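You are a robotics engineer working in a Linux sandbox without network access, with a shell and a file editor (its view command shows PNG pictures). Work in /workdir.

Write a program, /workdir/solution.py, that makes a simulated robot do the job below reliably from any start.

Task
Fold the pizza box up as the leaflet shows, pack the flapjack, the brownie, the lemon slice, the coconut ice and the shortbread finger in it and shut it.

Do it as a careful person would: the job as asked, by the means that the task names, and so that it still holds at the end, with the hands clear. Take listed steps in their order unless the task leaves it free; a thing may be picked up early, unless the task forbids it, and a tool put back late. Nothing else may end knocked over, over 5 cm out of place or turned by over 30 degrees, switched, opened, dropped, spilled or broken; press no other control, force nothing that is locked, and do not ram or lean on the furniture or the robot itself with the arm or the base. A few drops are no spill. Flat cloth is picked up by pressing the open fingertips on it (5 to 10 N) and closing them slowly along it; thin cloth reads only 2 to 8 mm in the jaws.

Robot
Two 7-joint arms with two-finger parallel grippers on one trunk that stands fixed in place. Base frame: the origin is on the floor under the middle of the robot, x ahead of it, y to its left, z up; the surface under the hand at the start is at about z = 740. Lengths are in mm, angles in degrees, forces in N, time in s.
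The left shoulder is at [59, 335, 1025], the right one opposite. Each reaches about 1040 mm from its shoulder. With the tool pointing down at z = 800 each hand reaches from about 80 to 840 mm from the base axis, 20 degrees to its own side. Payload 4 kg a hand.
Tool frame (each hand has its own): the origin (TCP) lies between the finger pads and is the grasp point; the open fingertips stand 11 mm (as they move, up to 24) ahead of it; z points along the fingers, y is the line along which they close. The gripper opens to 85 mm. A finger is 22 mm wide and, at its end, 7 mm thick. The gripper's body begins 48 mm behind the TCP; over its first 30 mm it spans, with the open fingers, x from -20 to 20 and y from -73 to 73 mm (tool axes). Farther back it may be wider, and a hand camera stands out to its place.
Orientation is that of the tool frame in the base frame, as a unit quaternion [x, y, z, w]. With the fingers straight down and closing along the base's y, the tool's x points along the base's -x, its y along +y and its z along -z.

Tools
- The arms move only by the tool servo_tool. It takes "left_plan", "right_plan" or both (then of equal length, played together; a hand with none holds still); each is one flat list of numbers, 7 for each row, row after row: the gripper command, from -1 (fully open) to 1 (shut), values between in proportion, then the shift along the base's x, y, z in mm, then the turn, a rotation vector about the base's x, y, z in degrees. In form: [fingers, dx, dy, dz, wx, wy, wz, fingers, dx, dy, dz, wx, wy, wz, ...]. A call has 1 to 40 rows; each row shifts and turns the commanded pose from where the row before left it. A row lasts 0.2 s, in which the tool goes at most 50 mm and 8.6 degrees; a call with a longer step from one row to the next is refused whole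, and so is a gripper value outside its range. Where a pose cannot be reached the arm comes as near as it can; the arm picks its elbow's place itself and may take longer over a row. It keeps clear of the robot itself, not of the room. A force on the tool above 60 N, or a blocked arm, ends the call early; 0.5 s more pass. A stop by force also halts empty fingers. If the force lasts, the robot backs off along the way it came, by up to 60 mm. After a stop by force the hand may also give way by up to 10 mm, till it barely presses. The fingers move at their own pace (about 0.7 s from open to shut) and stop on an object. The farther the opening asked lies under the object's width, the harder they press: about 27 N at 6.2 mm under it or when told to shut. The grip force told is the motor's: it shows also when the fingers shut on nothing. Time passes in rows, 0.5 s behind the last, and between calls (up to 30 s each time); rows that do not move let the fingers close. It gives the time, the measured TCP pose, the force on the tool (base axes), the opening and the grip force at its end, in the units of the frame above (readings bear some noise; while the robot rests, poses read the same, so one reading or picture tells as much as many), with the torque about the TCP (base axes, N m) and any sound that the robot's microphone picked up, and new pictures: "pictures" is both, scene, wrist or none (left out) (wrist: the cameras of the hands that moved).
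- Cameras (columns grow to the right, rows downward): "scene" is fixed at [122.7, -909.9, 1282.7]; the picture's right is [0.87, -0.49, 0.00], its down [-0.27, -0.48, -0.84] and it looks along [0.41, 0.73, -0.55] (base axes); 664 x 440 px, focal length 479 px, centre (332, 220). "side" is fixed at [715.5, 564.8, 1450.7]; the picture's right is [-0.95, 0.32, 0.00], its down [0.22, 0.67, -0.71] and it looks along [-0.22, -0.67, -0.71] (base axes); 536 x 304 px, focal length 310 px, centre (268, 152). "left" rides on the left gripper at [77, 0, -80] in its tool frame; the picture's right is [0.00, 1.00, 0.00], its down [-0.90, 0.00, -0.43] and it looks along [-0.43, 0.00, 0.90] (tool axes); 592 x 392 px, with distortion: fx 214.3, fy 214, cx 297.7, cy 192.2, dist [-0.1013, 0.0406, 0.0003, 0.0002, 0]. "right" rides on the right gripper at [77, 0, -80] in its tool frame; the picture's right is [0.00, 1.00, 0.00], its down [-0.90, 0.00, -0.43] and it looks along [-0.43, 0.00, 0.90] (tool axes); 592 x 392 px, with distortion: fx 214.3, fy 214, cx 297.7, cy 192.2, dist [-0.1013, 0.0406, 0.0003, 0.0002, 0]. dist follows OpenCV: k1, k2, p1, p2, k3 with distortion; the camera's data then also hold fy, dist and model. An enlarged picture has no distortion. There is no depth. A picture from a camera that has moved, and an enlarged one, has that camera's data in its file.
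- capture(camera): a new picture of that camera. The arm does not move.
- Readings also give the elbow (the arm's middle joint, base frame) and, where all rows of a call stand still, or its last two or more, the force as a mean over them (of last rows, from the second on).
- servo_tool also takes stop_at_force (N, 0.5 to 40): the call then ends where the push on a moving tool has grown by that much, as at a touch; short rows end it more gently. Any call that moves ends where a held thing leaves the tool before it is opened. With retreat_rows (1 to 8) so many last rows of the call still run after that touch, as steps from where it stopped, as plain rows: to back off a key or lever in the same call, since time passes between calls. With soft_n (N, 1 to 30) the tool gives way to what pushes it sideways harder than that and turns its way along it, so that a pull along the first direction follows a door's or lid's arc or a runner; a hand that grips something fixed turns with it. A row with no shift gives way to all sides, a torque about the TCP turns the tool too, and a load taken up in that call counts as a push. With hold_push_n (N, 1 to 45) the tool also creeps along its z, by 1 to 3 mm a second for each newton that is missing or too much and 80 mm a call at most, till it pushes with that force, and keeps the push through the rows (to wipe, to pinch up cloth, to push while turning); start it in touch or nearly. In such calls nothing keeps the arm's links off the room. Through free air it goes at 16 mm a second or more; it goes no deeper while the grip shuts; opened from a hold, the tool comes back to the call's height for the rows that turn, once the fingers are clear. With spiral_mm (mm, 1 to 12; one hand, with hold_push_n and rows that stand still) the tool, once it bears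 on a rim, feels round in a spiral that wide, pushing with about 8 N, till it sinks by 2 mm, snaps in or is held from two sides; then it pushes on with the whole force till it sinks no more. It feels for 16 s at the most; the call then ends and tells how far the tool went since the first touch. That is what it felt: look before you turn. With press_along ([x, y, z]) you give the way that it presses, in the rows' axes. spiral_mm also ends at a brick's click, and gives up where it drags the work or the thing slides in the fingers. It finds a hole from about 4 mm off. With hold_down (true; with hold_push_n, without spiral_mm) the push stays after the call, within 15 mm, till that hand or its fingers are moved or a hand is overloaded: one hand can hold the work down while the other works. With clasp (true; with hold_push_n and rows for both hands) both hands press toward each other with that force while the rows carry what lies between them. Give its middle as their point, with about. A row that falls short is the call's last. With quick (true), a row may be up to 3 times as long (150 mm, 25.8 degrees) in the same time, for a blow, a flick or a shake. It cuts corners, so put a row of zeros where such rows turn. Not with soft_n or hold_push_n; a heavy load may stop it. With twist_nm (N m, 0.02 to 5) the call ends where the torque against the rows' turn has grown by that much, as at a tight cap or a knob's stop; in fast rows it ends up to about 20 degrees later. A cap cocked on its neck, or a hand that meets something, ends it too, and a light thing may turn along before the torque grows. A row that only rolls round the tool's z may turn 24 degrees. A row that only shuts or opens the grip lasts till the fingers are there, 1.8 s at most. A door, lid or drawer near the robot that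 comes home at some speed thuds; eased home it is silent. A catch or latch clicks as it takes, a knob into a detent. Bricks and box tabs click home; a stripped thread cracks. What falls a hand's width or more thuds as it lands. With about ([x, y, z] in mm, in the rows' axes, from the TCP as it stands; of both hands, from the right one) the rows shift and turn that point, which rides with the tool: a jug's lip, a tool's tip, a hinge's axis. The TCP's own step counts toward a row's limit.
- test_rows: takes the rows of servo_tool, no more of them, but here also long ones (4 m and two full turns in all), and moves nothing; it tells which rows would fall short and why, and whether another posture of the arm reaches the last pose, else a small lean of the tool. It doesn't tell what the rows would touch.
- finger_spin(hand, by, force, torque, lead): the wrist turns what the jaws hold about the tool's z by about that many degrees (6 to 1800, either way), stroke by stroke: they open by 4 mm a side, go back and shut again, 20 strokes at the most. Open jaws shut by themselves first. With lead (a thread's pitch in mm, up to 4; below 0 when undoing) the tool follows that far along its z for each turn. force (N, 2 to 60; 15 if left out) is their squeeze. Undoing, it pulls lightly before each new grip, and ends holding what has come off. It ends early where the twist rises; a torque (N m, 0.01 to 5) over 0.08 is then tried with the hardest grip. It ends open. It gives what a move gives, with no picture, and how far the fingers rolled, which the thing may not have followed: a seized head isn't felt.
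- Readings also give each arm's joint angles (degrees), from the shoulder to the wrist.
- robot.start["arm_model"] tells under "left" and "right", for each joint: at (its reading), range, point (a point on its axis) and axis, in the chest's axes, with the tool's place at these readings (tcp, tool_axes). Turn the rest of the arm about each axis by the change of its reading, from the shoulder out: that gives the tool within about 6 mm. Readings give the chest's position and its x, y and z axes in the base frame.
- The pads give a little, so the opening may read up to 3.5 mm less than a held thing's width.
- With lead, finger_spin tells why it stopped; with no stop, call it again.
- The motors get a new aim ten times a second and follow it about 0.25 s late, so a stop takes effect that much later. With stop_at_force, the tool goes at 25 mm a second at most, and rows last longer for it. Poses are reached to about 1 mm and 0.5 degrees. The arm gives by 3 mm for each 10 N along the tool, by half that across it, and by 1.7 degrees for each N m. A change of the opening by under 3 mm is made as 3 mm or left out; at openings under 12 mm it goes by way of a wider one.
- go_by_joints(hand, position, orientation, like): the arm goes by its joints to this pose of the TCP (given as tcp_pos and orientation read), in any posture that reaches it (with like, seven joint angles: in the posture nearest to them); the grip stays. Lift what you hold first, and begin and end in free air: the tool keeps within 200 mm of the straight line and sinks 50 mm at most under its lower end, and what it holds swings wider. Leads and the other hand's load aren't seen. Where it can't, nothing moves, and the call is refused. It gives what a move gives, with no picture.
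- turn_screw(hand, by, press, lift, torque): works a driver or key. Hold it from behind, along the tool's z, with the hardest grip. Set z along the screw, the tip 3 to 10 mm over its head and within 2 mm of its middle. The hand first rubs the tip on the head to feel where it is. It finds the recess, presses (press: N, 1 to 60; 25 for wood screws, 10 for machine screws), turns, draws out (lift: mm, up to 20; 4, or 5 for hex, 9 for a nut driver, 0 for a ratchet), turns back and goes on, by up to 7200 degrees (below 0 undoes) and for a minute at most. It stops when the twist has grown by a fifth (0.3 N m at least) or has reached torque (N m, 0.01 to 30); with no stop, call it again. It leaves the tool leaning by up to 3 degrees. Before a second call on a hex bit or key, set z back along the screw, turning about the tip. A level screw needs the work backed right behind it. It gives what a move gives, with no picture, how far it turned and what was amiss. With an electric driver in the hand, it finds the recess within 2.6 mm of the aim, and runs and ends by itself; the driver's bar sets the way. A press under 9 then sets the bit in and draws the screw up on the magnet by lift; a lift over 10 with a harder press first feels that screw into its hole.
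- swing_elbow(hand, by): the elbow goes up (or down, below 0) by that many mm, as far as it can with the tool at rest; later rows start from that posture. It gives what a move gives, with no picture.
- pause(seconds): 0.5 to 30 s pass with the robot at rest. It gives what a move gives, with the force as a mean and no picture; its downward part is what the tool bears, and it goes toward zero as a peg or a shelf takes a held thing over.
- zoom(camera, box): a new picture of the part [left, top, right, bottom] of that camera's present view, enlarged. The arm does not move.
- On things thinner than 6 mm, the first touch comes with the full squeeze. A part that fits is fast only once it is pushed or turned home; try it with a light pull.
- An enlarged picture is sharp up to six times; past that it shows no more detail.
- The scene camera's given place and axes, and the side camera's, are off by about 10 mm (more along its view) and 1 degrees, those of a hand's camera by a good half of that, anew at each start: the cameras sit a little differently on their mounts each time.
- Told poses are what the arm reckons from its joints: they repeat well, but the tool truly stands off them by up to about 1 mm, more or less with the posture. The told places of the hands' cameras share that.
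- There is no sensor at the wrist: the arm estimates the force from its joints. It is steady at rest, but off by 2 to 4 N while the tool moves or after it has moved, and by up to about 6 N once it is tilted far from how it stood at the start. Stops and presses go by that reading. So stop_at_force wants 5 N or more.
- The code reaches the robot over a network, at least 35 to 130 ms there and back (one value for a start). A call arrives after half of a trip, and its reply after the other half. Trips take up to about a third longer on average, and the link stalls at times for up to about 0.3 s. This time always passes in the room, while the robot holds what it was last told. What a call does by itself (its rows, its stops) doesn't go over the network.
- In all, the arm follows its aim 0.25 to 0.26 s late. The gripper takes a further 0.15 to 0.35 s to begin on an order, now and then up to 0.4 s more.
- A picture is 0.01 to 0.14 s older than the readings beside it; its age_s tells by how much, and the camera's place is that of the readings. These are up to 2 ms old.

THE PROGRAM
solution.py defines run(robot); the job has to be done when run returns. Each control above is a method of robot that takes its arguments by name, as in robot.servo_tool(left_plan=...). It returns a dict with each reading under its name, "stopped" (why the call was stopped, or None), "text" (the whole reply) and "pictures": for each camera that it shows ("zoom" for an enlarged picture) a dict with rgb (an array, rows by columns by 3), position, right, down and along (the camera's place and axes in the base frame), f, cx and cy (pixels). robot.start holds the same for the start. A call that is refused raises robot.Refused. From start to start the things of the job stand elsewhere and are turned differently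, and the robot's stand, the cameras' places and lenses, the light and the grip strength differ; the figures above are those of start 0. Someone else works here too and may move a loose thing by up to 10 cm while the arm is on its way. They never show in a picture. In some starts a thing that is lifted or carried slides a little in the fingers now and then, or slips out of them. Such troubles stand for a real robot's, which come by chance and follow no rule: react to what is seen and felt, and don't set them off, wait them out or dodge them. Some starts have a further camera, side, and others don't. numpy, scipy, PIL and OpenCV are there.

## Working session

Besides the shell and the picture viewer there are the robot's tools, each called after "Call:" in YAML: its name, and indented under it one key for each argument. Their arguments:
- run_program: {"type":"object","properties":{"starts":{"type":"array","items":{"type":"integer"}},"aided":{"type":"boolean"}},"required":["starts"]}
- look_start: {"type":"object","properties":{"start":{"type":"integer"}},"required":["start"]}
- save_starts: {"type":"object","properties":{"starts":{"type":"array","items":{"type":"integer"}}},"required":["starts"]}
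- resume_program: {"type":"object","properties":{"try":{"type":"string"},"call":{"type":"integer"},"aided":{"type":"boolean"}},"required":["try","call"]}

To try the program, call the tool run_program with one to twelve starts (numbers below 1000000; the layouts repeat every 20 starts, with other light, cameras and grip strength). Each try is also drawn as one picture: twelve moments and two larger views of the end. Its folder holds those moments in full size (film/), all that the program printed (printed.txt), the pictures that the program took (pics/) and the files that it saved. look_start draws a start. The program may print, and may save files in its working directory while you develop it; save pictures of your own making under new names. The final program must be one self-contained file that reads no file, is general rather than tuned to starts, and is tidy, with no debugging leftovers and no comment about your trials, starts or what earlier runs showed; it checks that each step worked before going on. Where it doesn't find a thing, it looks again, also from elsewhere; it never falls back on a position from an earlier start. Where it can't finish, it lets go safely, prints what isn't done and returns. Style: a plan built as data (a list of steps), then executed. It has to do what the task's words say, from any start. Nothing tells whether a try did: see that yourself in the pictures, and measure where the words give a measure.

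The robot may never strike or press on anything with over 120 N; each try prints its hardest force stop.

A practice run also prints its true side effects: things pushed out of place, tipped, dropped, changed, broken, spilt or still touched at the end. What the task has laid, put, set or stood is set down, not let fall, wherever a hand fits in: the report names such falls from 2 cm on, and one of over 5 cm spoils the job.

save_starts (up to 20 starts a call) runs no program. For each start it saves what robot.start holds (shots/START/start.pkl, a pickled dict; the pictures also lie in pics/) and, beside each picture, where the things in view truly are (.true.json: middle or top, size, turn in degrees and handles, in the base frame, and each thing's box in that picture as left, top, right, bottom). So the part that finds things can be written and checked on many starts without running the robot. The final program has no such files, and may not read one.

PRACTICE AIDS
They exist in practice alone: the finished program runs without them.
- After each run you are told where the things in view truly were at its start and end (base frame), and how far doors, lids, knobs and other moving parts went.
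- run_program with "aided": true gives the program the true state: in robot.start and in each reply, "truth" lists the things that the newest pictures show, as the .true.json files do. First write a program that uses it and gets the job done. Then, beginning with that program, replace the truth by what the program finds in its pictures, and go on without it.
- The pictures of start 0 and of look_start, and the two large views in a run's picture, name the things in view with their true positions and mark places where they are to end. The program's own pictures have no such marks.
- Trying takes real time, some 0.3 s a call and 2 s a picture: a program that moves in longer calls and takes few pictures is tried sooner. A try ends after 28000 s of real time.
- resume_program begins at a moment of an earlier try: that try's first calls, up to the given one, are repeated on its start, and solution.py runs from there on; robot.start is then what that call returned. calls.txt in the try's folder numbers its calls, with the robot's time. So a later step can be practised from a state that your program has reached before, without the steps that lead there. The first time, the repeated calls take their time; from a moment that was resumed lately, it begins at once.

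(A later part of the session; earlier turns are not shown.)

```bash
cd /workdir && cat src/a_base.py src/b_box.py
```

```text
"""Fold a pizza box, pack five cakes in it and shut it.

The job is the list PLAN at the end of this file. Each step has an action and a check; a step whose
check fails is repeated. Everything is located with the two hand cameras, by fitting a hinged model
of the card to its outline against the table top.

Box frame: the origin is on the table under the middle of the base, +y points to the lid, +x to the
box's right side. The box is folded with its right side towards the robot, where flaps can hang over
the table's edge and a finger can get under them. Lengths are in mm, angles in degrees.
"""
import itertools
import re
from dataclasses import dataclass, field, replace
from typing import Callable

import cv2
import numpy as np
from scipy.spatial.transform import Rotation

TABLE = 740.0
SHOULDERS = {"left": (59.0, 335.0, 1025.0), "right": (59.0, -335.0, 1025.0)}
WRIST_BACK = 309.0  # from the TCP back to the wrist's centre


class Failed(Exception):
    """Something could not be done or found."""


# ---------------------------------------------------------------------------------------------
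# Geometry
# ---------------------------------------------------------------------------------------------

def vec(*values):
    return np.array(values, float)


UP = vec(0, 0, 1)


def unit(v):
    v = np.asarray(v, float)
    return v / np.linalg.norm(v)


def cos(degrees):
    return np.cos(np.radians(degrees))


def sin(degrees):
    return np.sin(np.radians(degrees))


def bearing(v):
    return float(np.degrees(np.arctan2(v[1], v[0])))


def wrap(degrees, period=360):
    return (degrees + period / 2) % period - period / 2


def turn(rotation_vector):
    return Rotation.from_rotvec(rotation_vector, degrees=True).as_matrix()


def spin(degrees):
    return turn(UP * degrees)


def turn_between(first, second):
    return Rotation.from_matrix(second @ first.T).as_rotvec(degrees=True)


def steps(start, end, size=8):
    """Evenly spaced values from start to end, at most `size` apart."""
    return list(np.linspace(start, end, int(np.ceil(abs(end - start) / size)) + 1))


def tilt_towards(axis):
    """The rotation vector that brings a downward tool axis onto `axis`."""
    normal = np.cross(-UP, axis)
    size = np.linalg.norm(normal)
    return normal / size * np.degrees(np.arctan2(size, -axis[2])) if size > 1e-9 else normal


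def tool_axes(tilt, azimuth):
    """A downward tool with its camera towards `azimuth`, tilted by a rotation vector."""
    return turn(tilt) @ spin(azimuth) @ np.diag([1.0, -1.0, -1.0])


def leaning(lean_x, lean_y, azimuth):
    """A downward tool whose wrist leans by these tangents."""
    return tool_axes(tilt_towards(unit([-lean_x, -lean_y, -1])), azimuth)


def tip_length(width):
    """How far the fingertips stand ahead of the TCP at this opening."""
    return float(np.interp(width, [0, 20, 40, 60, 70, 85], [24, 23.8, 22.3, 19, 16.5, 11]))


# ---------------------------------------------------------------------------------------------
# Arms
# ---------------------------------------------------------------------------------------------

@dataclass
class Pose:
    """A waypoint of the TCP. What is None stays as it is; it takes at least `rows` rows."""
    place: np.ndarray = None
    axes: np.ndarray = None
    width: float = None
    rows: int = 1

    def shifted(self, by):
        return replace(self, place=self.place + by)

    def slow(self, rows):
        return replace(self, rows=rows)


class Hand:
    """One arm: its commanded pose, its newest readings and its ways of moving."""

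    def __init__(self, robot, name):
        self.robot, self.name = robot, name
        self.reply = robot.start
        self.width = self.read("width")
        self.holding = False
        self.sync()

    def read(self, reading):
        return np.array(self.reply[f"{self.name}_{reading}"], float)

    def sync(self):
        """Take the measured pose as the commanded one."""
        self.place = self.read("tcp_pos")
        self.axes = Rotation.from_quat(self.read("orientation")).as_matrix()

    def move(self, *path, **options):
        return move_hands({self: path}, **options)

    def grip(self, width, rows=3):
        self.move(Pose(width=width), Pose(rows=rows))

    def press(self, force, rows=4):
        """Push down with this force, and go on pushing until the hand is next moved."""
        reply = self.move(Pose(rows=rows), hold_push_n=force, hold_down=True, press_along=[0, 0, -1])
        self.holding = True
        return reply

    def let_go(self, way=(0, 0, 40), width=None):
        """End a push. The commanded pose lay inside the work, so it is read anew in free air."""
        if self.holding:
            self.move(Pose(self.place + way, width=width, rows=3), slack=45)
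            self.sync()
            self.holding = False

    def roll(self, place, axes):
        """The camera's azimuth, unwrapped so that the last joint's stop is never crossed."""
        tilt = tilt_towards(axes[:, 2])
        azimuth = bearing(turn(-tilt) @ axes[:, 0])
        shoulder = bearing(SHOULDERS[self.name] - (place - WRIST_BACK * axes[:, 2])) % 360
        first = shoulder - 14 if self.name == "left" else shoulder - 338
        return first + (azimuth - first) % 360

    def travel(self, pose, height=130):
        """Rise to `height` over the table, cross over while turning, and come down on `pose`."""
        self.let_go()
        start, end = self.place.copy(), pose.place.copy()
        start[2], end[2] = max(start[2], TABLE + height), max(end[2], TABLE + height)
        tilts = tilt_towards(self.axes[:, 2]), tilt_towards(pose.axes[:, 2])
        rolls = self.roll(start, self.axes), self.roll(end, pose.axes)
        swing = np.hypot(rolls[1] - rolls[0], np.linalg.norm(tilts[1] - tilts[0]))
        count = int(np.ceil(max(swing / 7.5, np.linalg.norm(end - start) / 44, 1)))
        path = [Pose(start)]
        for t in np.arange(1, count + 1) / count:
            axes = tool_axes(tilts[0] + (tilts[1] - tilts[0]) * t, rolls[0] + (rolls[1] - rolls[0]) * t)
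            path.append(Pose(start + (end - start) * t, axes, pose.width))
        self.move(*path, pose)
        if np.linalg.norm(self.read("tcp_pos") - self.place) > 3:
            self.sync()
            self.move(pose)


def plan_rows(paths, step):
    """Rows for each hand, all in time with each other, and the waypoint that each row heads for."""
    rows, heading = {hand: [] for hand in paths}, []
    ends = {hand: Pose(hand.place, hand.axes, hand.width) for hand in paths}
    for index, poses in enumerate(zip(*paths.values())):
        legs, count = {}, 1
        for hand, pose in zip(paths, poses):
            old = ends[hand]
            new = ends[hand] = Pose(old.place if pose.place is None else pose.place,
                                    old.axes if pose.axes is None else pose.axes,
                                    old.width if pose.width is None else pose.width)
            shift, rotation = legs[hand] = new.place - old.place, turn_between(old.axes, new.axes)
            needed = max(np.linalg.norm(shift) / step, np.linalg.norm(rotation) / 8)
            count = max(count, pose.rows, int(np.ceil(needed)))
        for hand, (shift, rotation) in legs.items():
            fingers = np.clip(1 - 2 * ends[hand].width / 85, -1, 1)
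            rows[hand] += [[fingers, *(shift / count), *(rotation / count)]] * count
        heading += [index] * count
    return rows, heading, ends


def move_hands(paths, step=45, slack=25, **options):
    """Take hands along paths of equally many waypoints. Returns the last reply."""
    robot = next(iter(paths)).robot
    for _ in range(8):
        rows, heading, ends = plan_rows(paths, step)
        for first in range(0, len(heading), 40):
            plans = {f"{hand.name}_plan": np.ravel(rows[hand][first:first + 40]).tolist() for hand in paths}
            reply = robot.servo_tool(**plans, **options)
            if reply["stopped"]:
                break
        for hand, end in ends.items():
            hand.reply, hand.place, hand.axes, hand.width = reply, end.place, end.axes, end.width
            if reply["stopped"] or "hold_push_n" in options:
                hand.sync()
        if not reply["stopped"]:
            break
        if "held thing" not in reply["stopped"]:
            raise Failed(reply["stopped"])
        if options:
            return reply
        # Open fingers that come off the card count as a lost load; the way is simply taken up again.
        row = re.search(r"row (\d+)", reply["stopped"])
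        reached = heading[min(first + int(row.group(1)) - 1, len(heading) - 1)] if row else heading[-1]
        paths = {hand: [*path[reached:], ends[hand]] for hand, path in paths.items()}
    for hand, end in ends.items():
        if np.linalg.norm(hand.read("tcp_pos") - end.place) > slack:
            hand.sync()
            raise Failed(f"the {hand.name} hand fell short of its goal")
    return reply


# ---------------------------------------------------------------------------------------------
# The box
# ---------------------------------------------------------------------------------------------

CARD = 3.0  # thickness
HINGE = CARD / 2  # height of a crease that lies on the table
SIDE_X, EAR_Y, WALL_Y, LID_Y, WING_X, FLAP_Y = 91.5, 93.5, 96.5, 146.0, 86.5, 328.0
WALL, WING, FLAP = 49.0, 41.5, 41.0  # how far these reach from their creases


@dataclass(frozen=True)
class Panel:
    """A rigid part of the blank: its outline when flat, and the crease that joins it to its parent."""
    parent: str
    crease: tuple  # a point on the crease
    outward: tuple  # across the crease, into this panel
    outline: tuple


def symmetric(*half):
    return half + tuple((-x, y) for x, y in reversed(half))


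def make_panels():
    front = symmetric((94, -96.5), (94, -145))
    panels = {
        "base": Panel("", (0, 0), (0, -1), symmetric((91.5, 96.5), (91.5, -96.5))),
        "front wall": Panel("base", (0, -WALL_Y), (0, -1), front),
        "wall top": Panel("front wall", (0, -145), (0, -1), symmetric((90, -145), (90, -151.5))),
        "inner wall": Panel("wall top", (0, -151.5), (0, -1), symmetric(
            (90, -151.5), (86.5, -198), (67, -198), (66, -201), (36, -201), (35, -198))),
        "back wall": Panel("base", (0, WALL_Y), (0, 1), symmetric((93, WALL_Y), (93, LID_Y))),
        "lid": Panel("back wall", (0, LID_Y), (0, 1), symmetric((88.5, LID_Y), (88.5, FLAP_Y))),
        "lid flap": Panel("lid", (0, FLAP_Y), (0, 1), symmetric((83, FLAP_Y), (72, FLAP_Y + FLAP))),
    }
    right_hand_parts = {
        "side": Panel("base", (SIDE_X, 0), (1, 0),
                      ((SIDE_X, -EAR_Y), (140.5, -EAR_Y), (140.5, EAR_Y), (SIDE_X, EAR_Y))),
        "front ear": Panel("side", (0, -EAR_Y), (0, -1),
                           ((95, -EAR_Y), (138.5, -EAR_Y), (138.5, -135), (128, -153), (95, -153))),
        "back ear": Panel("side", (0, EAR_Y), (0, 1),
                          ((95, EAR_Y), (138.5, EAR_Y), (138.5, 133), (128, 150), (95, 150))),
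        "lid wing": Panel("lid", (WING_X, 0), (1, 0),
                          ((WING_X, 153), (102, 156), (116, 165), (125, 179), (128, 196), (128, 306), (WING_X, 322))),
    }
    for (hand, sign), (name, panel) in itertools.product((("right", 1), ("left", -1)), right_hand_parts.items()):
        crease, outward, *outline = [(sign * x, y) for x, y in (panel.crease, panel.outward, *panel.outline)]
        parent = f"{hand} side" if panel.parent == "side" else panel.parent
        panels[f"{hand} {name}"] = Panel(parent, crease, outward, tuple(outline))
    return panels


PANELS = make_panels()


@dataclass
class Box:
    """Where the box is and how far its creases are bent, with a doubt (in degrees) for each.

    The angle of "base" is how far the tray is tipped up about its back crease. That of the back
    wall is taken from the table, all others from the parent panel."""
    x: float
    y: float
    yaw: float
    angles: dict = field(default_factory=lambda: dict.fromkeys(PANELS, 0.0))
    doubts: dict = field(default_factory=dict)

    def expect(self, name, angle, doubt):
        self.angles[name], self.doubts[name] = float(angle), doubt

    def vector(self, *v):
        return spin(self.yaw) @ vec(*v)

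    def point(self, *p):
        return vec(self.x, self.y, TABLE) + self.vector(*p)

    def local(self, point):
        return spin(-self.yaw) @ (point - self.point(0, 0, 0))

    def tip(self, point, tool, width=0, rows=1, contact=None):
        """The pose that has the fingertips' middle (or the tool point `contact`) at a point of the box frame."""
        axes = spin(self.yaw) @ tool
        contact = vec(0, 0, tip_length(width)) if contact is None else contact
        return Pose(self.point(*point) - axes @ contact, axes, width, rows)

    def frames(self):
        """For each panel the rotation and shift that take its flat outline to the base frame."""
        table = spin(self.yaw), self.point(0, 0, HINGE)
        frames = {}
        for name, panel in PANELS.items():
            axes, origin = table if name in ("base", "back wall") else frames[panel.parent]
            crease = vec(0, WALL_Y, 0) if name == "base" else vec(*panel.crease, 0)
            bend = turn(np.cross(vec(*panel.outward, 0), UP) * self.angles[name])
            frames[name] = axes @ bend, origin + axes @ (crease - bend @ crease)
        return frames

    def swing(self, crease, outward, length, tool, angles, bite):
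        """Poses of the shut fingers that push a flap to these angles from its outer face.

        While the flap is flatter than the fingers, its edge rides on them, `bite` behind their tip;
        from there on their tip presses on it, `bite` inside its edge."""
        crease, outward = vec(*crease), vec(*outward, 0)
        slope = np.degrees(np.arctan2(-tool[2, 2], -tool[:, 2] @ outward))

        def along(angle):
            return outward * cos(angle) + UP * sin(angle)

        poses = []
        for angle in angles:
            face = max(angle, slope)
            push = tool.T @ along(face + (96 if angle < slope + 6 else 90))
            corner = vec(9 * np.clip(12 * push[0], -1, 1), 5 * np.clip(12 * push[1], -1, 1), 22) + 2 * push
            point = crease + length * along(angle) - bite * along(face) + HINGE * along(face - 90)
            poses.append(self.tip(point, tool, contact=corner))
        return poses


def tip_drop(axes, width):
    """How far the lowest corner of the fingertips lies under their middle."""
    return 9 * abs(axes[2, 0]) + (width / 2 + 5) * abs(axes[2, 1])


def above_table(poses):
    """These poses, raised where a fingertip would touch the table."""
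    floors = [TABLE + 2 + tip_drop(pose.axes, 0) - tip_length(0) * pose.axes[2, 2] for pose in poses]
    return [pose.shifted(UP * max(floor - pose.place[2], 0)) for pose, floor in zip(poses, floors)]
```

```bash
cd /workdir && cat dev/lib.py dev/common.py dev/p2.py dev/p3.py
```

```text
import numpy as np, cv2, pickle, time
from scipy.spatial.transform import Rotation as Rot
from PIL import Image
np.set_printoptions(precision=1, suppress=True, linewidth=200)
def unit(v):
    v=np.asarray(v,float); return v/np.linalg.norm(v)
def rz(a): return Rot.from_euler('z',a,degrees=True).as_matrix()
def rv(ax,a): return Rot.from_rotvec(unit(ax)*np.radians(a)).as_matrix()
def tool(z,y):
    z=unit(z); y=np.asarray(y,float); y=unit(y-z*(y@z)); return np.column_stack([np.cross(y,z),y,z])
def gcmd(w): return float(np.clip(1-2*w/85.0,-1,1))
class Bot:
    def __init__(s,robot):
        s.r=robot; s.last=robot.start; s.p={}; s.R={}; s.w={}; s.n=0
        for h in('left','right'):
            s.sync(h); s.w[h]=s.last[h+'_width']-(1.5 if s.last[h+'_ft_force'][2]>12 else 0) if s.last[h+'_width']>12 else 0
    def sync(s,h):
        s.p[h]=np.array(s.last[h+'_tcp_pos'],float); s.R[h]=Rot.from_quat(s.last[h+'_orientation']).as_matrix()
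    def rows(s,h,way,step=45,turn=8):
        p,R,w=s.p[h],s.R[h],s.w[h]; out=[]
        for q in way:
            p2=p if q[0] is None else np.asarray(q[0],float); R2=R if q[1] is None else q[1]
            if len(q)>2 and q[2] is not None: w=q[2]
            d=p2-p; r=np.degrees(Rot.from_matrix(R2@R.T).as_rotvec())
            n=max(1,int(np.ceil(max(np.linalg.norm(d)/step,np.linalg.norm(r)/turn)-1e-6)))
            if len(q)>3: n=max(n,q[3])
            out+=[[gcmd(w),*(d/n),*(r/n)]]*n; p,R=p2,R2
        return out,(p,R,w)
    def go(s,left=None,right=None,step=45,turn=8,tag='',**kw):
        P={};E={}
        for h,way in(('left',left),('right',right)):
            if way: P[h],E[h]=s.rows(h,way,step,turn)
        n=max(len(v) for v in P.values())
        for h in P: P[h]=P[h]+[[P[h][-1][0],0,0,0,0,0,0]]*(n-len(P[h]))
        for i in range(0,n,40):
            s.last=r=s.r.servo_tool(**{h+'_plan':[float(x) for row in P[h][i:i+40] for x in row] for h in P},**kw); s.n+=1
            if r['stopped']: break
        if r['stopped'] and 'held thing' in r['stopped'] and len(P)==1 and not kw and len(left or right)<4:
            h=list(P)[0]; s.sync(h); log('  (held-thing stop)'); return s.go(**{h:[(E[h][0],E[h][1],E[h][2])]},tag=tag)
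        for h in P:
            s.p[h],s.R[h],s.w[h]=E[h]
            err=np.array(r[h+'_tcp_pos'])-s.p[h]
            ea=np.degrees(Rot.from_matrix(Rot.from_quat(r[h+'_orientation']).as_matrix()@s.R[h].T).magnitude())
            F=np.array(r[h+'_ft_force']); F=s.B.T@F if hasattr(s,'B') else F
            snd=[l[:110] for l in r['text'].split('\n') if 'sound' in l or 'short' in l or 'heard' in l or 'click' in l or 'reach' in l] if h==list(P)[-1] else ''
            if tag[:1] not in QUIET: log(f"[{s.n}] {tag} {h[0]} e={np.linalg.norm(err):.1f}/{ea:.0f} F={F} w={r[h+'_width']:.0f}", ('STOP '+r['stopped'][:70]) if r['stopped'] and 'as much as' not in r['stopped'] else ('touch' if r['stopped'] else ''), snd or '', tr(r) if h==list(P)[-1] else '')
            if r['stopped'] or kw.get('hold_push_n') or kw.get('soft_n'): s.sync(h)
        if any(np.linalg.norm(np.array(r[h+'_tcp_pos'])-E[h][0])>25 for h in P) and not (r['stopped'] and ('held thing' in r['stopped'] or kw.get('stop_at_force'))): log('SHORT',r['stopped'],r['text'][:100]); raise SystemError('short')
        return r
    def cap(s,cam,name=None,box=None):
        r=s.r.zoom(camera=cam,box=box) if box else s.r.capture(camera=cam); s.n+=1
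        p=r['pictures']['zoom' if box else cam]
        if name: Image.fromarray(p['rgb']).save(name+'.png')
        s.truth={t['name'].replace('pizza box ',''):t for t in r.get('truth',[])}
        return p
def project(p,X):
    d=np.asarray(X,float)-p['position']; z=d@p['along']; x=d@p['right']/z; y=d@p['down']/z
    if 'dist' in p:
        k1,k2,p1,p2,k3=p['dist']; r2=x*x+y*y; g=1+k1*r2+k2*r2*r2+k3*r2**3
        x,y=x*g+2*p1*x*y+p2*(r2+2*x*x),y*g+p1*(r2+2*y*y)+2*p2*x*y
    return np.stack([p['cx']+p['f']*x,p['cy']+p.get('fy',p['f'])*y],-1)
SHORT={'right side':'RS','left side':'LS','right front ear':'RF','left front ear':'LF','right back ear':'RB','left back ear':'LB','front wall':'FW','wall top':'WT','inner wall':'IW','back wall':'BW','lid':'LID','right lid wing':'RW','left lid wing':'LW','lid flap':'FL'}
QUIET=['']
HIDE=[]
def tr(r):
    T={t['name'].replace('pizza box ',''):t for t in r.get('truth',[])}
    o=' '.join(f"{SHORT.get(n,n)}={t['now']:.0f}" for n,t in sorted(T.items()) if 'now' in t and abs(t['now'])>0.5 and SHORT[n] not in HIDE)
    b=T.get('pizza box')
    return (f"box {b['centre'][0]:.0f},{b['centre'][1]:.0f},{b['centre'][2]:.0f}/{b['yaw']:.0f}/{b['tilt']} " if b else 'nobox ')+o

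def log(*a):
    with open('log.txt','a') as f: print(*a,file=f)
def tipz(w): return float(np.interp(w,[0,20,40,60,70,85],[24,23.8,22.3,19,16.5,11]))
V=lambda *a: np.array(a,float)
UP=V(0,0,1)
class X(Bot):
    def __init__(s,robot):
        Bot.__init__(s,robot); s.frame()
    def tt(s): return {t['name'].replace('pizza box ',''):t for t in s.last['truth']}
    def frame(s):
        T=s.tt()
        for cam in ('side','scene','left','right'):
            if 'pizza box' in T: break
            s.last=s.r.capture(camera=cam); s.n+=1; T=s.tt()
        t=T['pizza box']; s.c=np.array(t['centre']); s.c[2]=740; yaw=t['yaw']
        ys=[np.degrees(np.arctan2(*(np.array(v['axis'])[1::-1])))+o for k,o in(('back wall',0),('front wall',180),('right side',90),('left side',-90)) if (v:=T.get(k))]
        yaw+=np.mean([0]+[(y-yaw+180)%360-180 for y in ys]); s.B=rz(yaw); s.yaw=yaw%360
    def W(s,x,y,z): return s.c+s.B@[x,y,z]
    def T(s,lx,ly,az):
        "wrist leans towards (lx,ly) (tangents), camera towards azimuth az; box frame"
        z=unit([-lx,-ly,-1]); Q=Rot.align_vectors([z],[[0,0,-1]])[0].as_matrix()
        x=Q@rz(az)[:,0]; return s.B@np.column_stack([x,np.cross(z,x),z])
    def tip(s,P,R,w=0,n=1,off=None): return (s.W(*P)-R@np.array((0,0,tipz(w)) if off is None else off,float),R,w,n)
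    def loc(s,h,off=(0,0,24)): return s.B.T@(np.array(s.last[h+'_tcp_pos'])+Rot.from_quat(s.last[h+'_orientation']).as_matrix()@np.array(off,float)-s.c)
    def shot(s,n,P=(0,0,30),r=170,cam='scene'):
        key='v'+cam
        if not hasattr(s,key): setattr(s,key,s.r.start.get('pictures',{}).get(cam) or s.cap(cam))
        v=getattr(s,key); H,Wd=v['rgb'].shape[:2]
        X=s.W(*P); u=project(v,X); r=min(r*v['f']/((X-v['position'])@v['along']),Wd/2-1); q=r*H/Wd
        x=np.clip(u[0],r,Wd-r); y=np.clip(u[1],q,H-q)
        s.cap(cam,n,[float(x-r),float(y-q),float(x+r),float(y+q)])
    def one(s,h,way,**kw): return s.go(**{h:way},**kw)
    def up(s,h,z=130,w=None):
        p=s.p[h].copy(); p[2]=max(p[2],740+z)
        for i in range(3):
            if not s.one(h,[(p,None,w)],tag='up')['stopped']: break
        s.sync(h)
    def over(s,h,q,z=130):
        "waypoints: rise, cross at height z, turning on the j7-safe side, to above q"
        p0,R0=s.p[h].copy(),s.R[h]; p1,R1=np.array(q[0]),q[1]; out=[]
        top=740+z
        if p0[2]<top-1: p0[2]=top; out.append((p0.copy(),R0,None))
        p1[2]=max(p1[2],top)
        def split(R):
            Q=Rot.align_vectors([R[:,2]],[[0,0,-1]])[0]; x=Q.as_matrix().T@R[:,0]; a=np.degrees(np.arctan2(x[1],x[0]))
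            return Q.as_rotvec(),((a-130)%360 if h=='left' else (a+140)%360)+(130 if h=='left' else -140)
        (v0,a0),(v1,a1)=split(R0),split(R1)
        n=max(1,int(np.ceil(max(abs(a1-a0)/7,np.degrees(Rot.from_matrix(R1@R0.T).magnitude())/7,np.linalg.norm(p1-p0)/45))))
        for t in np.arange(1,n+1)/n:
            a=a0+(a1-a0)*t; R=Rot.from_rotvec(v0+(v1-v0)*t).as_matrix()@rz(a)@np.diag([1.,-1,-1])
            out.append((p0+(p1-p0)*t,R,q[2]))
        return out
    def support(s,R,m):
        "tool point of the shut fingertips that leads against outer normal m (box frame)"
        d=-(R.T@(s.B@np.array(m,float)))
        sx=np.clip(d[0]*12,-1,1); sy=np.clip(d[1]*12,-1,1)
        return np.array([9*sx,5*sy,22])+2*d
    def low(s,R,w):
        "how far the lowest fingertip corner lies under the tip centre"
        return 9*abs(R[2,0])+(w/2+5)*abs(R[2,1])
    def hold(s,h,P,R,w=60,F=22,z=130):
        lo=s.low(R,w)
        s.one(h,s.over(h,s.tip((P[0],P[1],25),R,w),z)+[s.tip((P[0],P[1],25+lo),R,w),s.tip((P[0],P[1],5+lo),R,w,2)],tag='tohold')
        s.one(h,[(None,None,w,4)],hold_push_n=F,hold_down=True,press_along=[0,0,-1],tag='hold')
    def arc(s,H,d0,R,angs,L=49,bite=18,n0=UP,floor=False):
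        "fingertip poses that bring a flap of length L (hinge point H, flat direction d0) to these angles"
        H,d0,n0=(np.array(v,float) for v in (H,d0,n0)); out=[]
        ax=-s.B.T@R[:,2]; slope=np.degrees(np.arctan2(ax@n0,ax@d0))
        for a in angs:
            e=np.radians(a); f=np.radians(max(a,slope))
            de=d0*np.cos(e)+n0*np.sin(e); df=d0*np.cos(f)+n0*np.sin(f); m=d0*np.sin(f)-n0*np.cos(f)
            off=s.support(R,d0*np.sin(f+0.1)-n0*np.cos(f+0.1)) if a<slope+6 else s.support(R,m)
            q=s.tip(H+L*de-bite*df+1.5*m,R,0,1,off)
            if floor: q[0][2]=max(q[0][2],742+s.low(R,0)-24*R[2,2])
            out.append(q)
        return out
def ang(b,n): return b.tt()[n]['now']
def shift(q,d): return (q[0]+d,)+tuple(q[1:])
def span(a,b,st=8): return list(np.linspace(a,b,int(np.ceil(abs(b-a)/st))+1))
XE=322
def drag(b,h,P,R,goal,yaw):
    b.one(h,b.over(h,b.tip((*P,25),R,85))+[b.tip((*P,25),R,85),b.tip((*P,5),R,85,2)])
    b.one(h,[(None,None,85,3)],hold_push_n=10,press_along=[0,0,-1])
    for i in range(4):
        b.frame(); d=V(*goal,740)-b.c; da=yaw-b.yaw
        if np.linalg.norm(d)<3 and abs(da)<1.5: break
        Q=rz(da*1.15); p=b.c+d*1.05+Q@(b.p[h]-b.c)
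        b.one(h,[(p,Q@b.R[h],85)],hold_push_n=10,press_along=[0,0,-1],tag='drag',step=25)
    b.up(h,60)
def st1(b):
    drag(b,'right',(0,60),b.T(0,0,270),(XE+105,min(b.c[1],-290)),180)
def st2(b):
    b.frame()
    b.hold('right',(-113,168),b.T(0,0,180),w=60,F=32,z=60)
    b.frame()
    R=b.T(0.4,-0.3,170)
    H=(-91.5,-55,1.5)
    A=b.arc(H,(1,0,0),R,[-3]+span(0,65,6.5),L=232,bite=28)
    pre=shift(A[0],b.B@V(25,0,0))
    b.go(left=b.over('left',pre)+[pre,A[0]],tag='under')
    b.go(left=A[1:]+[A[-1][:3]+(5,)],tag='lift')
    b.go(left=A[::-1][:9]+[shift(A[3],b.B@V(45,0,0)),shift(pre,b.B@V(10,0,0))],tag='lower')
    b.go(right=[(b.p['right']+[0,0,20],None,70,5)],tag='release')
    b.up('right',100)
def side(b,h,sx,y,R,a0,floor):
    arc=lambda an,bite,fl=False: b.arc((sx*91.5,y,1.5),(sx,0,0),R,an,bite=bite,floor=fl)
    A=arc(span(a0,100),20,floor)
    b.one(h,[shift(A[0],b.B@V(sx*20,0,0))]+A+arc([80,60],13),tag='side')
    b.frame()
    A=arc(span(60,150),13)
    b.one(h,A+[shift(A[-1],V(0,0,-6))[:3]+(2,)],tag='over')
    b.r.pause(seconds=10); b.n+=1
    b.one(h,A[::-1]+[b.tip((sx*130,y,100),R)],tag='off')
def st3(b):
    b.frame()
    b.hold('right',(-10,50),b.T(0,0.25,270),w=60,F=32,z=100)
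    b.frame()
    side(b,'left',1,-55,b.T(0.4,-0.3,170),-15,False)
    b.up('right',130,70)
def st4(b):
    b.frame()
    R=b.T(-0.5,0.2,330)
    pre=b.tip((-150,55,30),R)
    b.go(right=b.over('right',pre)+[pre])
    b.hold('left',(0,-50),b.T(0,-0.25,90),w=56,F=32,z=110)
    b.frame()
    side(b,'right',-1,55,R,24,True)
def ear(b,h,sx,sy,R,peak=143,side=88,again=False):
    s=np.radians(side); e=V(sx*np.cos(s),0,np.sin(s)); n=V(-sx*np.sin(s),0,np.cos(s))
    H=V(sx*91.5,sy*93.5,1.5)+e*22; d=V(0,sy,0); out=[]
    for a in np.radians(span(55,peak,14) if again else [-60]+span(-30,peak,14)):
        P=H+40*(d*np.cos(a)+n*np.sin(a))+11*(d*np.sin(a)-n*np.cos(a)); P[2]=max(P[2]-8,20 if again else 14)
        out.append(b.tip(P,R))
    b.one(h,b.over(h,out[0],110)+out+[out[-1][:3]+(30 if again else 15,)],tag='ear')
    b.one(h,out[::-1][:6]+[shift(out[-6],V(0,0,70))],tag='off')
def st5(b):
    b.frame()
    ear(b,'right',-1,1,b.T(0,0.3,270))
    ear(b,'right',1,1,b.T(0,0.3,270))
    b.up('left',130,70)
    b.go(left=[(b.p['left']+[0,120,0],None,0)])
    b.frame()
    b.hold('right',(-10,40),b.T(0,0.3,270),w=60,F=22,z=110)
    b.frame()
    ear(b,'left',-1,-1,b.T(0,-0.2,120))
    ear(b,'left',1,-1,b.T(0,-0.2,120))
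XE=322
def slide(b,h,goal,yaw=180):
    b.one(h,[(None,None,None,3)],hold_push_n=10,press_along=[0,0,-1])
    for i in range(3):
        b.frame(); d=V(*goal,740)-b.c; da=yaw-b.yaw
        if np.linalg.norm(d)<3 and abs(da)<2: break
        Q=rz(da*1.15); p=b.c+d*1.1+Q@(b.p[h]-b.c)
        b.one(h,[(p,Q@b.R[h])],hold_push_n=10,press_along=[0,0,-1],tag='drag',step=25)
def jaw(b,x,O,lam,w,n=1):
    "outer fingertip's inner corner at O=(y,z), lean lam towards -y"
    R=b.T(0,-np.tan(np.radians(lam)),180); up=V(0,np.cos(np.radians(lam)),np.sin(np.radians(lam)))
    return b.tip(V(x,*O)+up*w/2,R,w,n)
def st6(b):
    b.frame(); slide(b,'right',(XE+48,b.c[1]))
    b.go(right=[(None,None,None,3)],hold_push_n=22,hold_down=True,press_along=[0,0,-1])
    b.frame()
    R=b.T(0,-0.6,180)
    A=b.arc((78,-96.5,1.5),(0,-1,0),R,[-4]+span(0,56,7),L=101,bite=20)
    pre=shift(A[0],b.B@V(0,-20,0))
    b.go(left=b.over('left',pre)+[pre,A[0]],tag='under')
    b.go(left=A[1:],tag='lift')
    for P in ((74,-130,66),(72,-112,80),(70,-98,86),(70,-80,84),(70,-66,72),(70,-61,60)):
        b.go(left=[b.tip(P,R,0,2)],tag='push')
    st6b(b)
def jaw2(b,O,I,n=3):
    d=V(*I)-V(*O); return jaw(b,0,O,np.degrees(np.arctan2(d[1],d[0])),np.hypot(*d),n)
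def st6b(b):
    R=b.T(0,-0.6,180)
    b.go(left=[b.tip(P,R,0,2) for P in ((70,-66,72),(70,-80,84),(70,-110,88),(70,-160,85))],tag='back')
    b.frame()
    b.go(left=[b.tip((40,-185,85),R,0),jaw(b,0,(-190,42),50,40)],tag='pose')
    b.go(left=[jaw(b,0,(-130,42),50,40,3),jaw(b,0,(-99,40),50,40,3)],tag='in')
    for zo,I in ((22,(-73,52)),(22,(-67,44)),(21,(-68,36)),(20,(-72,30)),(18,(-76,26)),(12,(-70,18)),(8,(-63,10)),(9,(-73,10)),(10,(-81,11))):
        b.go(left=[jaw2(b,(-99,zo),I)],tag='roll')
    q=jaw(b,0,(-98,12),0,9.5,3)
    b.go(left=[q[:2]+(0,6)],tag='pinch')
    b.go(left=[(None,None,40,4)],tag='open')
    b.up('left',100)
    R=b.T(0,-0.2,180)
    b.go(left=[b.tip((0,-93,80),R,0,4),b.tip((0,-93,56),R,0,2)])
    b.go(left=[(None,None,0,12)],hold_push_n=18,press_along=[0,0,-1],tag='top')
```

```bash
cd /workdir && cat dev/p4.py dev/p5.py dev/p6.py dev/r.py dev/o4.py mk.sh lg.sh; ls runs; ls runs/033* ; cat shots/0/pics/*left*.true.json | head -80; ls shots/0 shots/0/pics
```

```text
def st7(b):
    b.up('left',110); b.up('right',130,70)
    b.frame()
    b.go(right=[(b.p['right']+[0,-150,0],None)])
    b.hold('left',(0,-40),b.T(0,-0.25,90),w=56,F=12,z=110)
    slide(b,'left',(XE+40,-280))
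    b.go(left=[(None,None,None,3)],hold_push_n=22,hold_down=True,press_along=[0,0,-1])
    b.frame()
    ear(b,'right',-1,1,b.T(0,0.3,270),160,90,True); ear(b,'right',1,1,b.T(0,0.3,270),160,90,True)
    b.frame()
    R=b.T(0,0.6,180)
    A=b.arc((105,96.5,1.5),(0,1,0),R,[-2]+span(0,98,6),L=218,bite=22)
    pre=shift(A[0],b.B@V(0,25,0))
    b.go(right=b.over('right',pre)+[pre],tag='pre')
    b.go(right=A+[A[-1][:3]+(5,)],tag='raise'); see(b)
    b.go(right=A[::-1][:14]+[shift(A[-14],b.B@V(0,50,0))],tag='back'); see(b)
    b.up('right',200)
    b.up('left',130,70)
def flapover(b,H,d,R,a0,peak,name,floor):
    if peak<125:
        A=b.arc(H,d,R,span(a0,peak),L=41.5,bite=14,floor=floor)
        b.go(right=A+[A[-1][:3]+(5,)],tag=name)
        b.go(right=b.arc(H,d,R,[90,70,50],L=41.5,bite=11)+[shift(b.arc(H,d,R,[50],L=41.5,bite=11)[0],b.B@V(*d)*15+V(0,0,70))],tag='off'); return
    A=b.arc(H,d,R,span(a0,100),L=41.5,bite=16,floor=floor)
    b.go(right=A+b.arc(H,d,R,[80,60],L=41.5,bite=11),tag=name)
    lidframe(b)
    A=b.arc(H,d,R,span(60,peak),L=41.5,bite=11)
    b.go(right=A+[A[-1]],tag=name)
    b.r.pause(seconds=10); b.n+=1
    b.go(right=A[::-1]+[shift(A[0],b.B@V(*d)*15+V(0,0,70))],tag='off')
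def lidframe(b):
    b.frame(); t=b.tt()['pizza box']; a=np.radians(t['tilt']); b.c=b.c+b.B@V(0,-96.5*(1-np.cos(a)),0)
def st8(b):
    b.frame()
    RH=b.T(0,-0.9,90)
    b.go(left=b.over('left',b.tip((-5,190,110),RH,36),130)+[b.tip((-5,195,80),RH,36),b.tip((-5,213,33),RH,36,4),b.tip((-5,215,11),RH,36,4)],tag='lid')
    b.go(left=[(None,None,36,5)],hold_push_n=30,hold_down=True,press_along=[0,0,-1],tag='hold')
    st8c(b)
def st8c(b):
    RH=b.T(0,-0.9,90)
    lidframe(b)
    H,d,R=(-86.5,270,1.5),(-1,0,0),b.T(-0.5,0.2,270)
    q=b.arc(H,d,R,[20],L=41.5,bite=16,floor=True)[0]
    pre=shift(q,b.B@V(*d)*35)
    b.go(right=b.over('right',pre,200)+[pre,q],tag='under')
    see(b)
    flapover(b,H,d,R,24,110,'LW',True)
    lidframe(b)
    H,d,R=(86.5,275,1.5),(1,0,0),b.T(0.4,0.5,270)
    q=b.arc(H,d,R,[-15],L=41.5,bite=16)[0]; pre=shift(q,b.B@V(*d)*25)
    b.go(right=b.over('right',pre,110)+[pre,q],tag='under')
    flapover(b,H,d,R,-15,110,'RW',False)
    lidframe(b)
    H,d,R=(66,328,1.5),(0,1,0),b.T(0,0.6,180)
    q=b.arc(H,d,R,[-15],L=41,bite=16)[0]; pre=shift(q,b.B@V(*d)*25)
    b.go(right=b.over('right',pre,110)+[pre,q],tag='under')
    flapover(b,H,d,R,-15,174,'FL',False)
    b.go(left=[b.tip((-5,200,40),RH,36,3),b.tip((-5,170,110),RH,36,3)],tag='rel'); b.sync('left'); b.go(left=[b.tip((-5,60,120),RH,36,3)])
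    see(b)

def see(b,cam='side'):
    b.last=dict(b.last,truth=b.r.capture(camera=cam)['truth']); b.n+=1; log('   see',tr(b.last))
def st8b(b):
    b.up('right',200)
    b.frame()
    b.hold('left',(-10,0),b.T(0,-0.3,90),w=60,F=22,z=120)
    b.frame()
    R=b.T(0,0.6,180)
    A=b.arc((68,96.5,1.5),(0,1,0),R,[-2]+span(0,98,6),L=232,bite=22)
    pre=shift(A[0],b.B@V(0,25,0))
    b.go(right=b.over('right',pre,200)+[pre],tag='pre')
    b.go(right=A+[A[-1][:3]+(25,)],tag='raise'); see(b)
    b.go(right=A[::-1][:14]+[shift(A[-14],b.B@V(0,50,0))],tag='back'); see(b)
    b.up('right',200)
    slide(b,'left',(XE+112,-200))
    b.up('left',120); see(b)
def st9(b,xg=XE+120):
    b.up('right',200)
    b.frame()
    b.go(right=[(b.p['right']+[60,-100,0],None)])
    b.hold('left',(0,0),b.T(0,-0.3,90),w=60,F=12,z=130)
    slide(b,'left',(xg,-280))
    b.up('left',120)
def st10(b):
    b.frame()
    RL=b.T(0,-0.6,90)
    b.go(left=b.over('left',b.tip((0,-99,70),RL),120)+[b.tip((0,-99,70),RL),b.tip((0,-97,56),RL,0,2)],tag='tohold')
    b.go(left=[(None,None,0,5)],hold_push_n=12,hold_down=True,press_along=[0,0,-1],tag='hold')
    b.frame()
    R=b.T(0,0.7,180)
    A=b.arc((0,96.5,1.5),(0,1,0),R,[8]+span(14,90,6),L=232,bite=25,floor=True)
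    pre=shift(A[0],b.B@V(0,45,0))
    b.go(right=b.over('right',pre,200)+[pre],tag='pre')
    b.go(right=A,tag='raise')
    see(b)
    for angs in (span(96,130,6),span(136,150,6),[156,161],[165],[169],[173]):
        b.go(right=b.arc((0,96.5,50.5),(0,1,0),R,angs,L=182,bite=25),tag='shut %d'%angs[-1]); see(b)
        if angs[-1] in (161,169): b.shot('d%d'%angs[-1],P=(0,0,50),r=200,cam='side')
    b.go(left=[shift((b.p['left'],None),b.B@V(0,-25,25))],tag='away')
    b.go(right=b.arc((0,96.5,50.5),(0,1,0),R,[177,180,181],L=182,bite=25),tag='shut')
    b.go(right=[(None,None,0,8)],hold_push_n=10,press_along=[0,0,-1],tag='press')
    b.up('right',150); b.r.pause(seconds=3)
    b.up('left',150)
    b.shot('d9',P=(0,0,50),r=200,cam='side'); see(b)
SLOT={'shortbread finger':(38,3,180,20),'brownie':(38,53,90,20),'flapjack':(-36,42,90,20),'coconut ice':(38,-47,90,10),'lemon slice':(-36,-34,90,10)}
def grasp(az,lean):
    a=np.radians(az); x=V(np.cos(a),np.sin(a),0); l=np.radians(lean)
    z=-UP*np.cos(l)+x*np.sin(l); x=x*np.cos(l)+UP*np.sin(l); return np.column_stack([x,np.cross(z,x),z])
def pack(b):
    see(b,'scene'); C={k:b.tt()[k] for k in SLOT}; b.frame()
    for k,(sx,sy,saz,lean) in SLOT.items():
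        t=C[k]; L,w0,Hh=t['size']; c=V(*t['centre'][:2],740)
        az=min((t['yaw']+i*(90 if k=='brownie' else 180) for i in range(4)),key=lambda a:abs((a-290+180)%360-180))
        R=grasp(az,lean); lo=11*np.sin(np.radians(lean))
        at=lambda c,R,z,w,n=1:(c+UP*z-R[:,2]*(tipz(w0)-7/np.cos(np.radians(lean))*0)-R[:,0]*0,R,w,n)
        back=lambda R:unit(V(R[0,2],R[1,2],0))*7*np.tan(np.radians(lean))
        g=at(c+back(R),R,2.5+lo,w0+16,2)
        b.go(left=b.over('left',g,110)+[shift(g,UP*30),g],tag='down')
        for dw in (1,0,-1,-2,-3):
            r=b.go(left=[(None,None,w0+5,1)],tag='t')
            r=b.go(left=[(None,None,w0+dw,1),(None,None,w0+dw,3)],tag='t'); log(k,dw,r['left_width'],r['left_grasp_force'])
            if r['left_grasp_force']>3: break
        r=b.go(left=[(b.p['left']+UP*85,None)],tag='t'); log(' lifted',r['left_width'],r['left_grasp_force'],b.tt().get(k,{}).get('centre'))
        R2=b.B@grasp(saz,lean); g=at(b.W(sx,sy,0)+back(R2),R2,3+2.5+lo+0.7,None,3)
        r=b.go(left=b.over('left',g,110)+[shift(g,UP*20),g],tag='place'); log(' placed',r['left_width'],r['left_grasp_force'])
        b.go(left=[(None,None,w0+8,1),(None,None,w0+8,2),(b.p['left']+UP*90,None)],tag='t')
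    see(b); log({k:(b.B.T@(V(*t['centre'])-b.c),t['yaw'],t['tilt']) for k,t in b.tt().items() if k in SLOT})
def vblock(b,sx,ang,xa,xb,depth,s=135,off=0):
    "jaws astride the wing crease; ang = BW+LID angle"
    a=np.radians(ang); Ls=V(0,np.cos(a),np.sin(a)); Nn=V(0,np.sin(a),-np.cos(a)); H=V(0,96.5,51)+Ls*s+Nn*off
    A=H+V(sx*xa,0,0)+Nn*1.5; Bp=H+V(sx*xb,0,0)-Nn*depth
    u=unit(Bp-A); w=np.linalg.norm(Bp-A); m=np.cross(u,Ls); m*=np.sign(m@Nn)
    want=V(sx*0.15,-0.15 if sx<0 else -0.45,1); al=max(m@want/np.hypot(m@want,Ls@want),0.42); d=al*m+np.sqrt(1-al*al)*Ls
    x=np.cross(d,u); x*=np.sign(x@m); R=b.B@np.column_stack([x,np.cross(-d,x),-d])
    return b.tip((A+Bp)/2+x*11,R,w,2)
def close2(b):
    b.frame()
    RL=b.T(0,-0.6,90)
    b.go(left=b.over('left',b.tip((0,-99,70),RL),120)+[b.tip((0,-99,70),RL),b.tip((0,-97,56),RL,0,2)],tag='tohold')
    b.go(left=[(None,None,0,5)],hold_push_n=12,hold_down=True,press_along=[0,0,-1],tag='hold')
    b.frame()
    R=b.T(0,0.7,180)
    A=b.arc((-60,96.5,1.5),(0,1,0),R,[8]+span(14,90,6),L=232,bite=25,floor=True)+b.arc((-60,96.5,50.5),(0,1,0),R,span(96,116,6),L=182,bite=35)
    pre=shift(A[0],b.B@V(0,45,0))
    b.go(right=b.over('right',pre,200)+[pre],tag='pre')
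    b.go(right=A,tag='raise')
    b.go(right=[vblock(b,-1,116,68,104,12)],tag='morph'); b.r.pause(seconds=4); b.n+=1; see(b)
    log('MARK',b.n)
    close3(b)
def close3(b):
    b.go(left=[(b.p['left']+b.B@V(0,-20,45),None)],tag='leave'); b.sync('left'); see(b)
    q=vblock(b,1,116,68,104,12,off=35)
    b.go(left=[b.tip((120,-130,150),b.T(0.2,-0.5,60)),shift(q,b.B@V(70,-30,20)),q,vblock(b,1,116,68,104,12)],tag='join'); see(b); b.shot('c1',P=(0,30,100),r=230,cam='side')
    for seq in ([(117,66,96,18),(118,63,89,21),(120,60,84,22)],[(a,60,84,22) for a in (126,132,138)],[(144,60,84,22),(150,60,84,22)],[(154,66,100,14),(162,66,102,14),(170,66,102,14)],[(176,66,102,14),(182,66,102,14)]):
        b.go(left=[vblock(b,1,*v) for v in seq],right=[vblock(b,-1,*v) for v in seq],tag='sweep %d'%seq[-1][0]); see(b)
        if seq[-1][0] in(120,150): b.shot('c%d'%seq[-1][0],P=(0,30,100),r=230,cam='side')
    b.go(left=[(b.p['left']+UP*80,None)],right=[(b.p['right']+UP*80,None)],tag='away'); see(b); b.r.pause(seconds=20); see(b); see(b,'scene'); b.shot('c9',P=(0,30,100),r=230,cam='side')
HIDE+='LF RF FW IW WT LS RS LB RB'.split(); QUIET+=['t','d','u']
def run(robot):
    try: main(robot)
    except SystemError as e: log(e)
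def main(robot):
    b=X(robot); close2(b)
exec(open('dev/lib.py').read())
import sys
out=[]
for s in map(int,sys.argv[1:]):
    d=pickle.load(open(f'shots/{s}/start.pkl','rb'))
    X,Y=np.meshgrid(np.arange(850,150,-2.),np.arange(450,-800,-2.),indexing='ij'); P=np.dstack([X,Y,0*X+740])
    ims=[]
    for c in('left','right'):
        p=d['pictures'][c]; u=project(p,P).astype(np.float32); 
        ims.append(cv2.remap(p['rgb'],u[...,0],u[...,1],cv2.INTER_LINEAR))
    im=np.where((Y>0)[...,None],ims[0],ims[1]).copy()
    for x in range(200,900,100): cv2.line(im,(0,(850-x)//2),(625,(850-x)//2),(255,255,0),1); cv2.putText(im,str(x),(0,(850-x)//2),0,0.4,(255,255,0))
    out.append(im)
Image.fromarray(np.vstack([np.hstack(out[i:i+2]) for i in range(0,len(out),2)])).save('m.png')
#!/bin/bash
cd /workdir; cat "$@" > solution.py; python3 -c "import ast;ast.parse(open('solution.py').read())"
#!/bin/bash
# compact log of the newest run
cat $(/workdir/last.sh)/log.txt | sed -e 's/STOP stopped in row .* the held thing left the tool; the comm[a-z]*/HELD/' -e 's/  */ /g' | cut -c1-${2:-170} | sed -n "${1:-1,400}p"
002_start8
003_start12
004_start2
005_start14
006_start14
007_start14
008_start14
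009_start12
010_start12
011_start12
012_start11
012_start12
012_start14
013_start12
014_start12
015_start12
016_start12
017_start12
018_start12
019_start12
020_start12
021_start12
022_start12
023_start12
024_start12
025_start12
026_start12
027_start12
028_start12
029_start12
030_start12
031_start12
032_start12
033_start12
c1.png
c120.png
c150.png
c9.png
calls.txt
film
film.png
log.txt
pics
printed.txt
solution.py
{"time_s": 0.0, "things": [{"name": "pizza box", "centre": [543.0, -259.0, 741.0], "size": [183.0, 193.0, 3.0], "yaw": 143.0, "tilt": 0, "foot_top_z": [740.0, 743.0], "box": [-26, 99, 101, 235]}, {"name": "flapjack", "centre": [649.0, 249.0, 749.0], "size": [62.0, 34.0, 19.0], "yaw": 63.0, "tilt": 0, "foot_top_z": [740.0, 759.0], "box": [298, 212, 336, 243]}, {"name": "pizza box inside", "top": [542.0, -260.0, 743.0], "size": [156.0, 156.0], "yaw": 143.0}, {"name": "brownie", "centre": [488.0, 184.0, 750.0], "size": [44.0, 44.0, 21.0], "yaw": 104.0, "tilt": 0, "foot_top_z": [740.0, 761.0], "box": [259, 121, 296, 157]}, {"name": "lemon slice", "centre": [507.0, 18.0, 750.0], "size": [58.0, 34.0, 21.0], "yaw": -170.0, "tilt": 0, "foot_top_z": [740.0, 761.0], "box": [155, 131, 193, 172]}, {"name": "coconut ice", "centre": [630.0, 157.0, 750.0], "size": [44.0, 36.0, 20.0], "yaw": -179.0, "tilt": 0, "foot_top_z": [740.0, 760.0], "box": [254, 206, 277, 232]}, {"name": "shortbread finger", "centre": [676.0, 99.0, 748.0], "size": [66.0, 28.0, 17.0], "yaw": 16.0, "tilt": 0, "foot_top_z": [740.0, 757.0], "box": [223, 222, 251, 256]}, {"name": "pizza box right side", "centre": [450.0, -190.0, 741.0], "moves": "turns", "axis": [0.6, 0.8, 0.0], "pivot": [470.0, -204.0, 741.0], "now": 0.0, "shut_open": [90.0, 0.0], "box": [-31, 63, 108, 162]}, {"name": "pizza box back wall",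 "centre": [471.0, -356.0, 741.0], "moves": "turns", "axis": [-0.8, 0.6, 0.0], "pivot": [486.0, -337.0, 741.0], "now": -0.0, "shut_open": [90.0, 0.0]}, {"name": "pizza box right back ear", "centre": [379.0, -287.0, 741.0], "handles": [[370.0, -306.0, 741.0]], "moves": "turns", "axis": [-0.8, 0.6, 0.0], "pivot": [394.0, -265.0, 741.0], "now": 0.0, "shut_open": [90.0, 0.0]}, {"name": "pizza box front wall", "centre": [615.0, -162.0, 741.0], "moves": "turns", "axis": [0.8, -0.6, 0.0], "pivot": [601.0, -181.0, 741.0], "now": -0.0, "shut_open": [90.0, 0.0], "box": [77, 163, 129, 246]}, {"name": "pizza box right front ear", "centre": [523.0, -92.0, 741.0], "handles": [[540.0, -76.0, 741.0]], "moves": "turns", "axis": [0.8, -0.6, 0.0], "pivot": [505.0, -115.0, 741.0], "now": -0.0, "shut_open": [90.0, 0.0], "box": [98, 140, 139, 181]}, {"name": "pizza box left side", "centre": [636.0, -328.0, 741.0], "moves": "turns", "axis": [-0.6, -0.8, 0.0], "pivot": [617.0, -314.0, 741.0], "now": -0.0, "shut_open": [90.0, 0.0], "box": [-22, 196, 76, 251]}, {"name": "pizza box wall top", "centre": [632.0, -140.0, 741.0], "moves": "turns", "axis": [0.8, -0.6, 0.0], "pivot": [629.0, -143.0, 741.0], "now": -0.0, "shut_open": [90.0, 0.0], "box": [101, 180, 131, 246]}, {"name": "pizza box left back ear", "centre": [564.0, -424.0, 741.0], "handles": [[544.0, -435.0, 741.0]], "moves": "turns", "axis": [-0.8, 0.6, 0.0], "pivot": [581.0, -403.0, 741.0], "now": 0.0, "shut_open": [90.0, 0.0]}, {"name": "pizza box inner wall", "centre": [648.0, -118.0, 741.0], "handles": [[657.0, -106.0, 741.0]], "moves": "turns", "axis": [0.8, -0.6, 0.0], "pivot": [633.0, -137.0, 741.0], "now": 0.0, "shut_open": [90.0, 0.0], "box": [105, 182, 155, 255]}]}shots/0:
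pics
start.pkl

shots/0/pics:
000_left.json
000_left.png
000_left.true.json
000_right.json
000_right.png
000_right.true.json
000_scene.json
000_scene.png
000_scene.true.json
000_side.json
000_side.png
000_side.true.json
```

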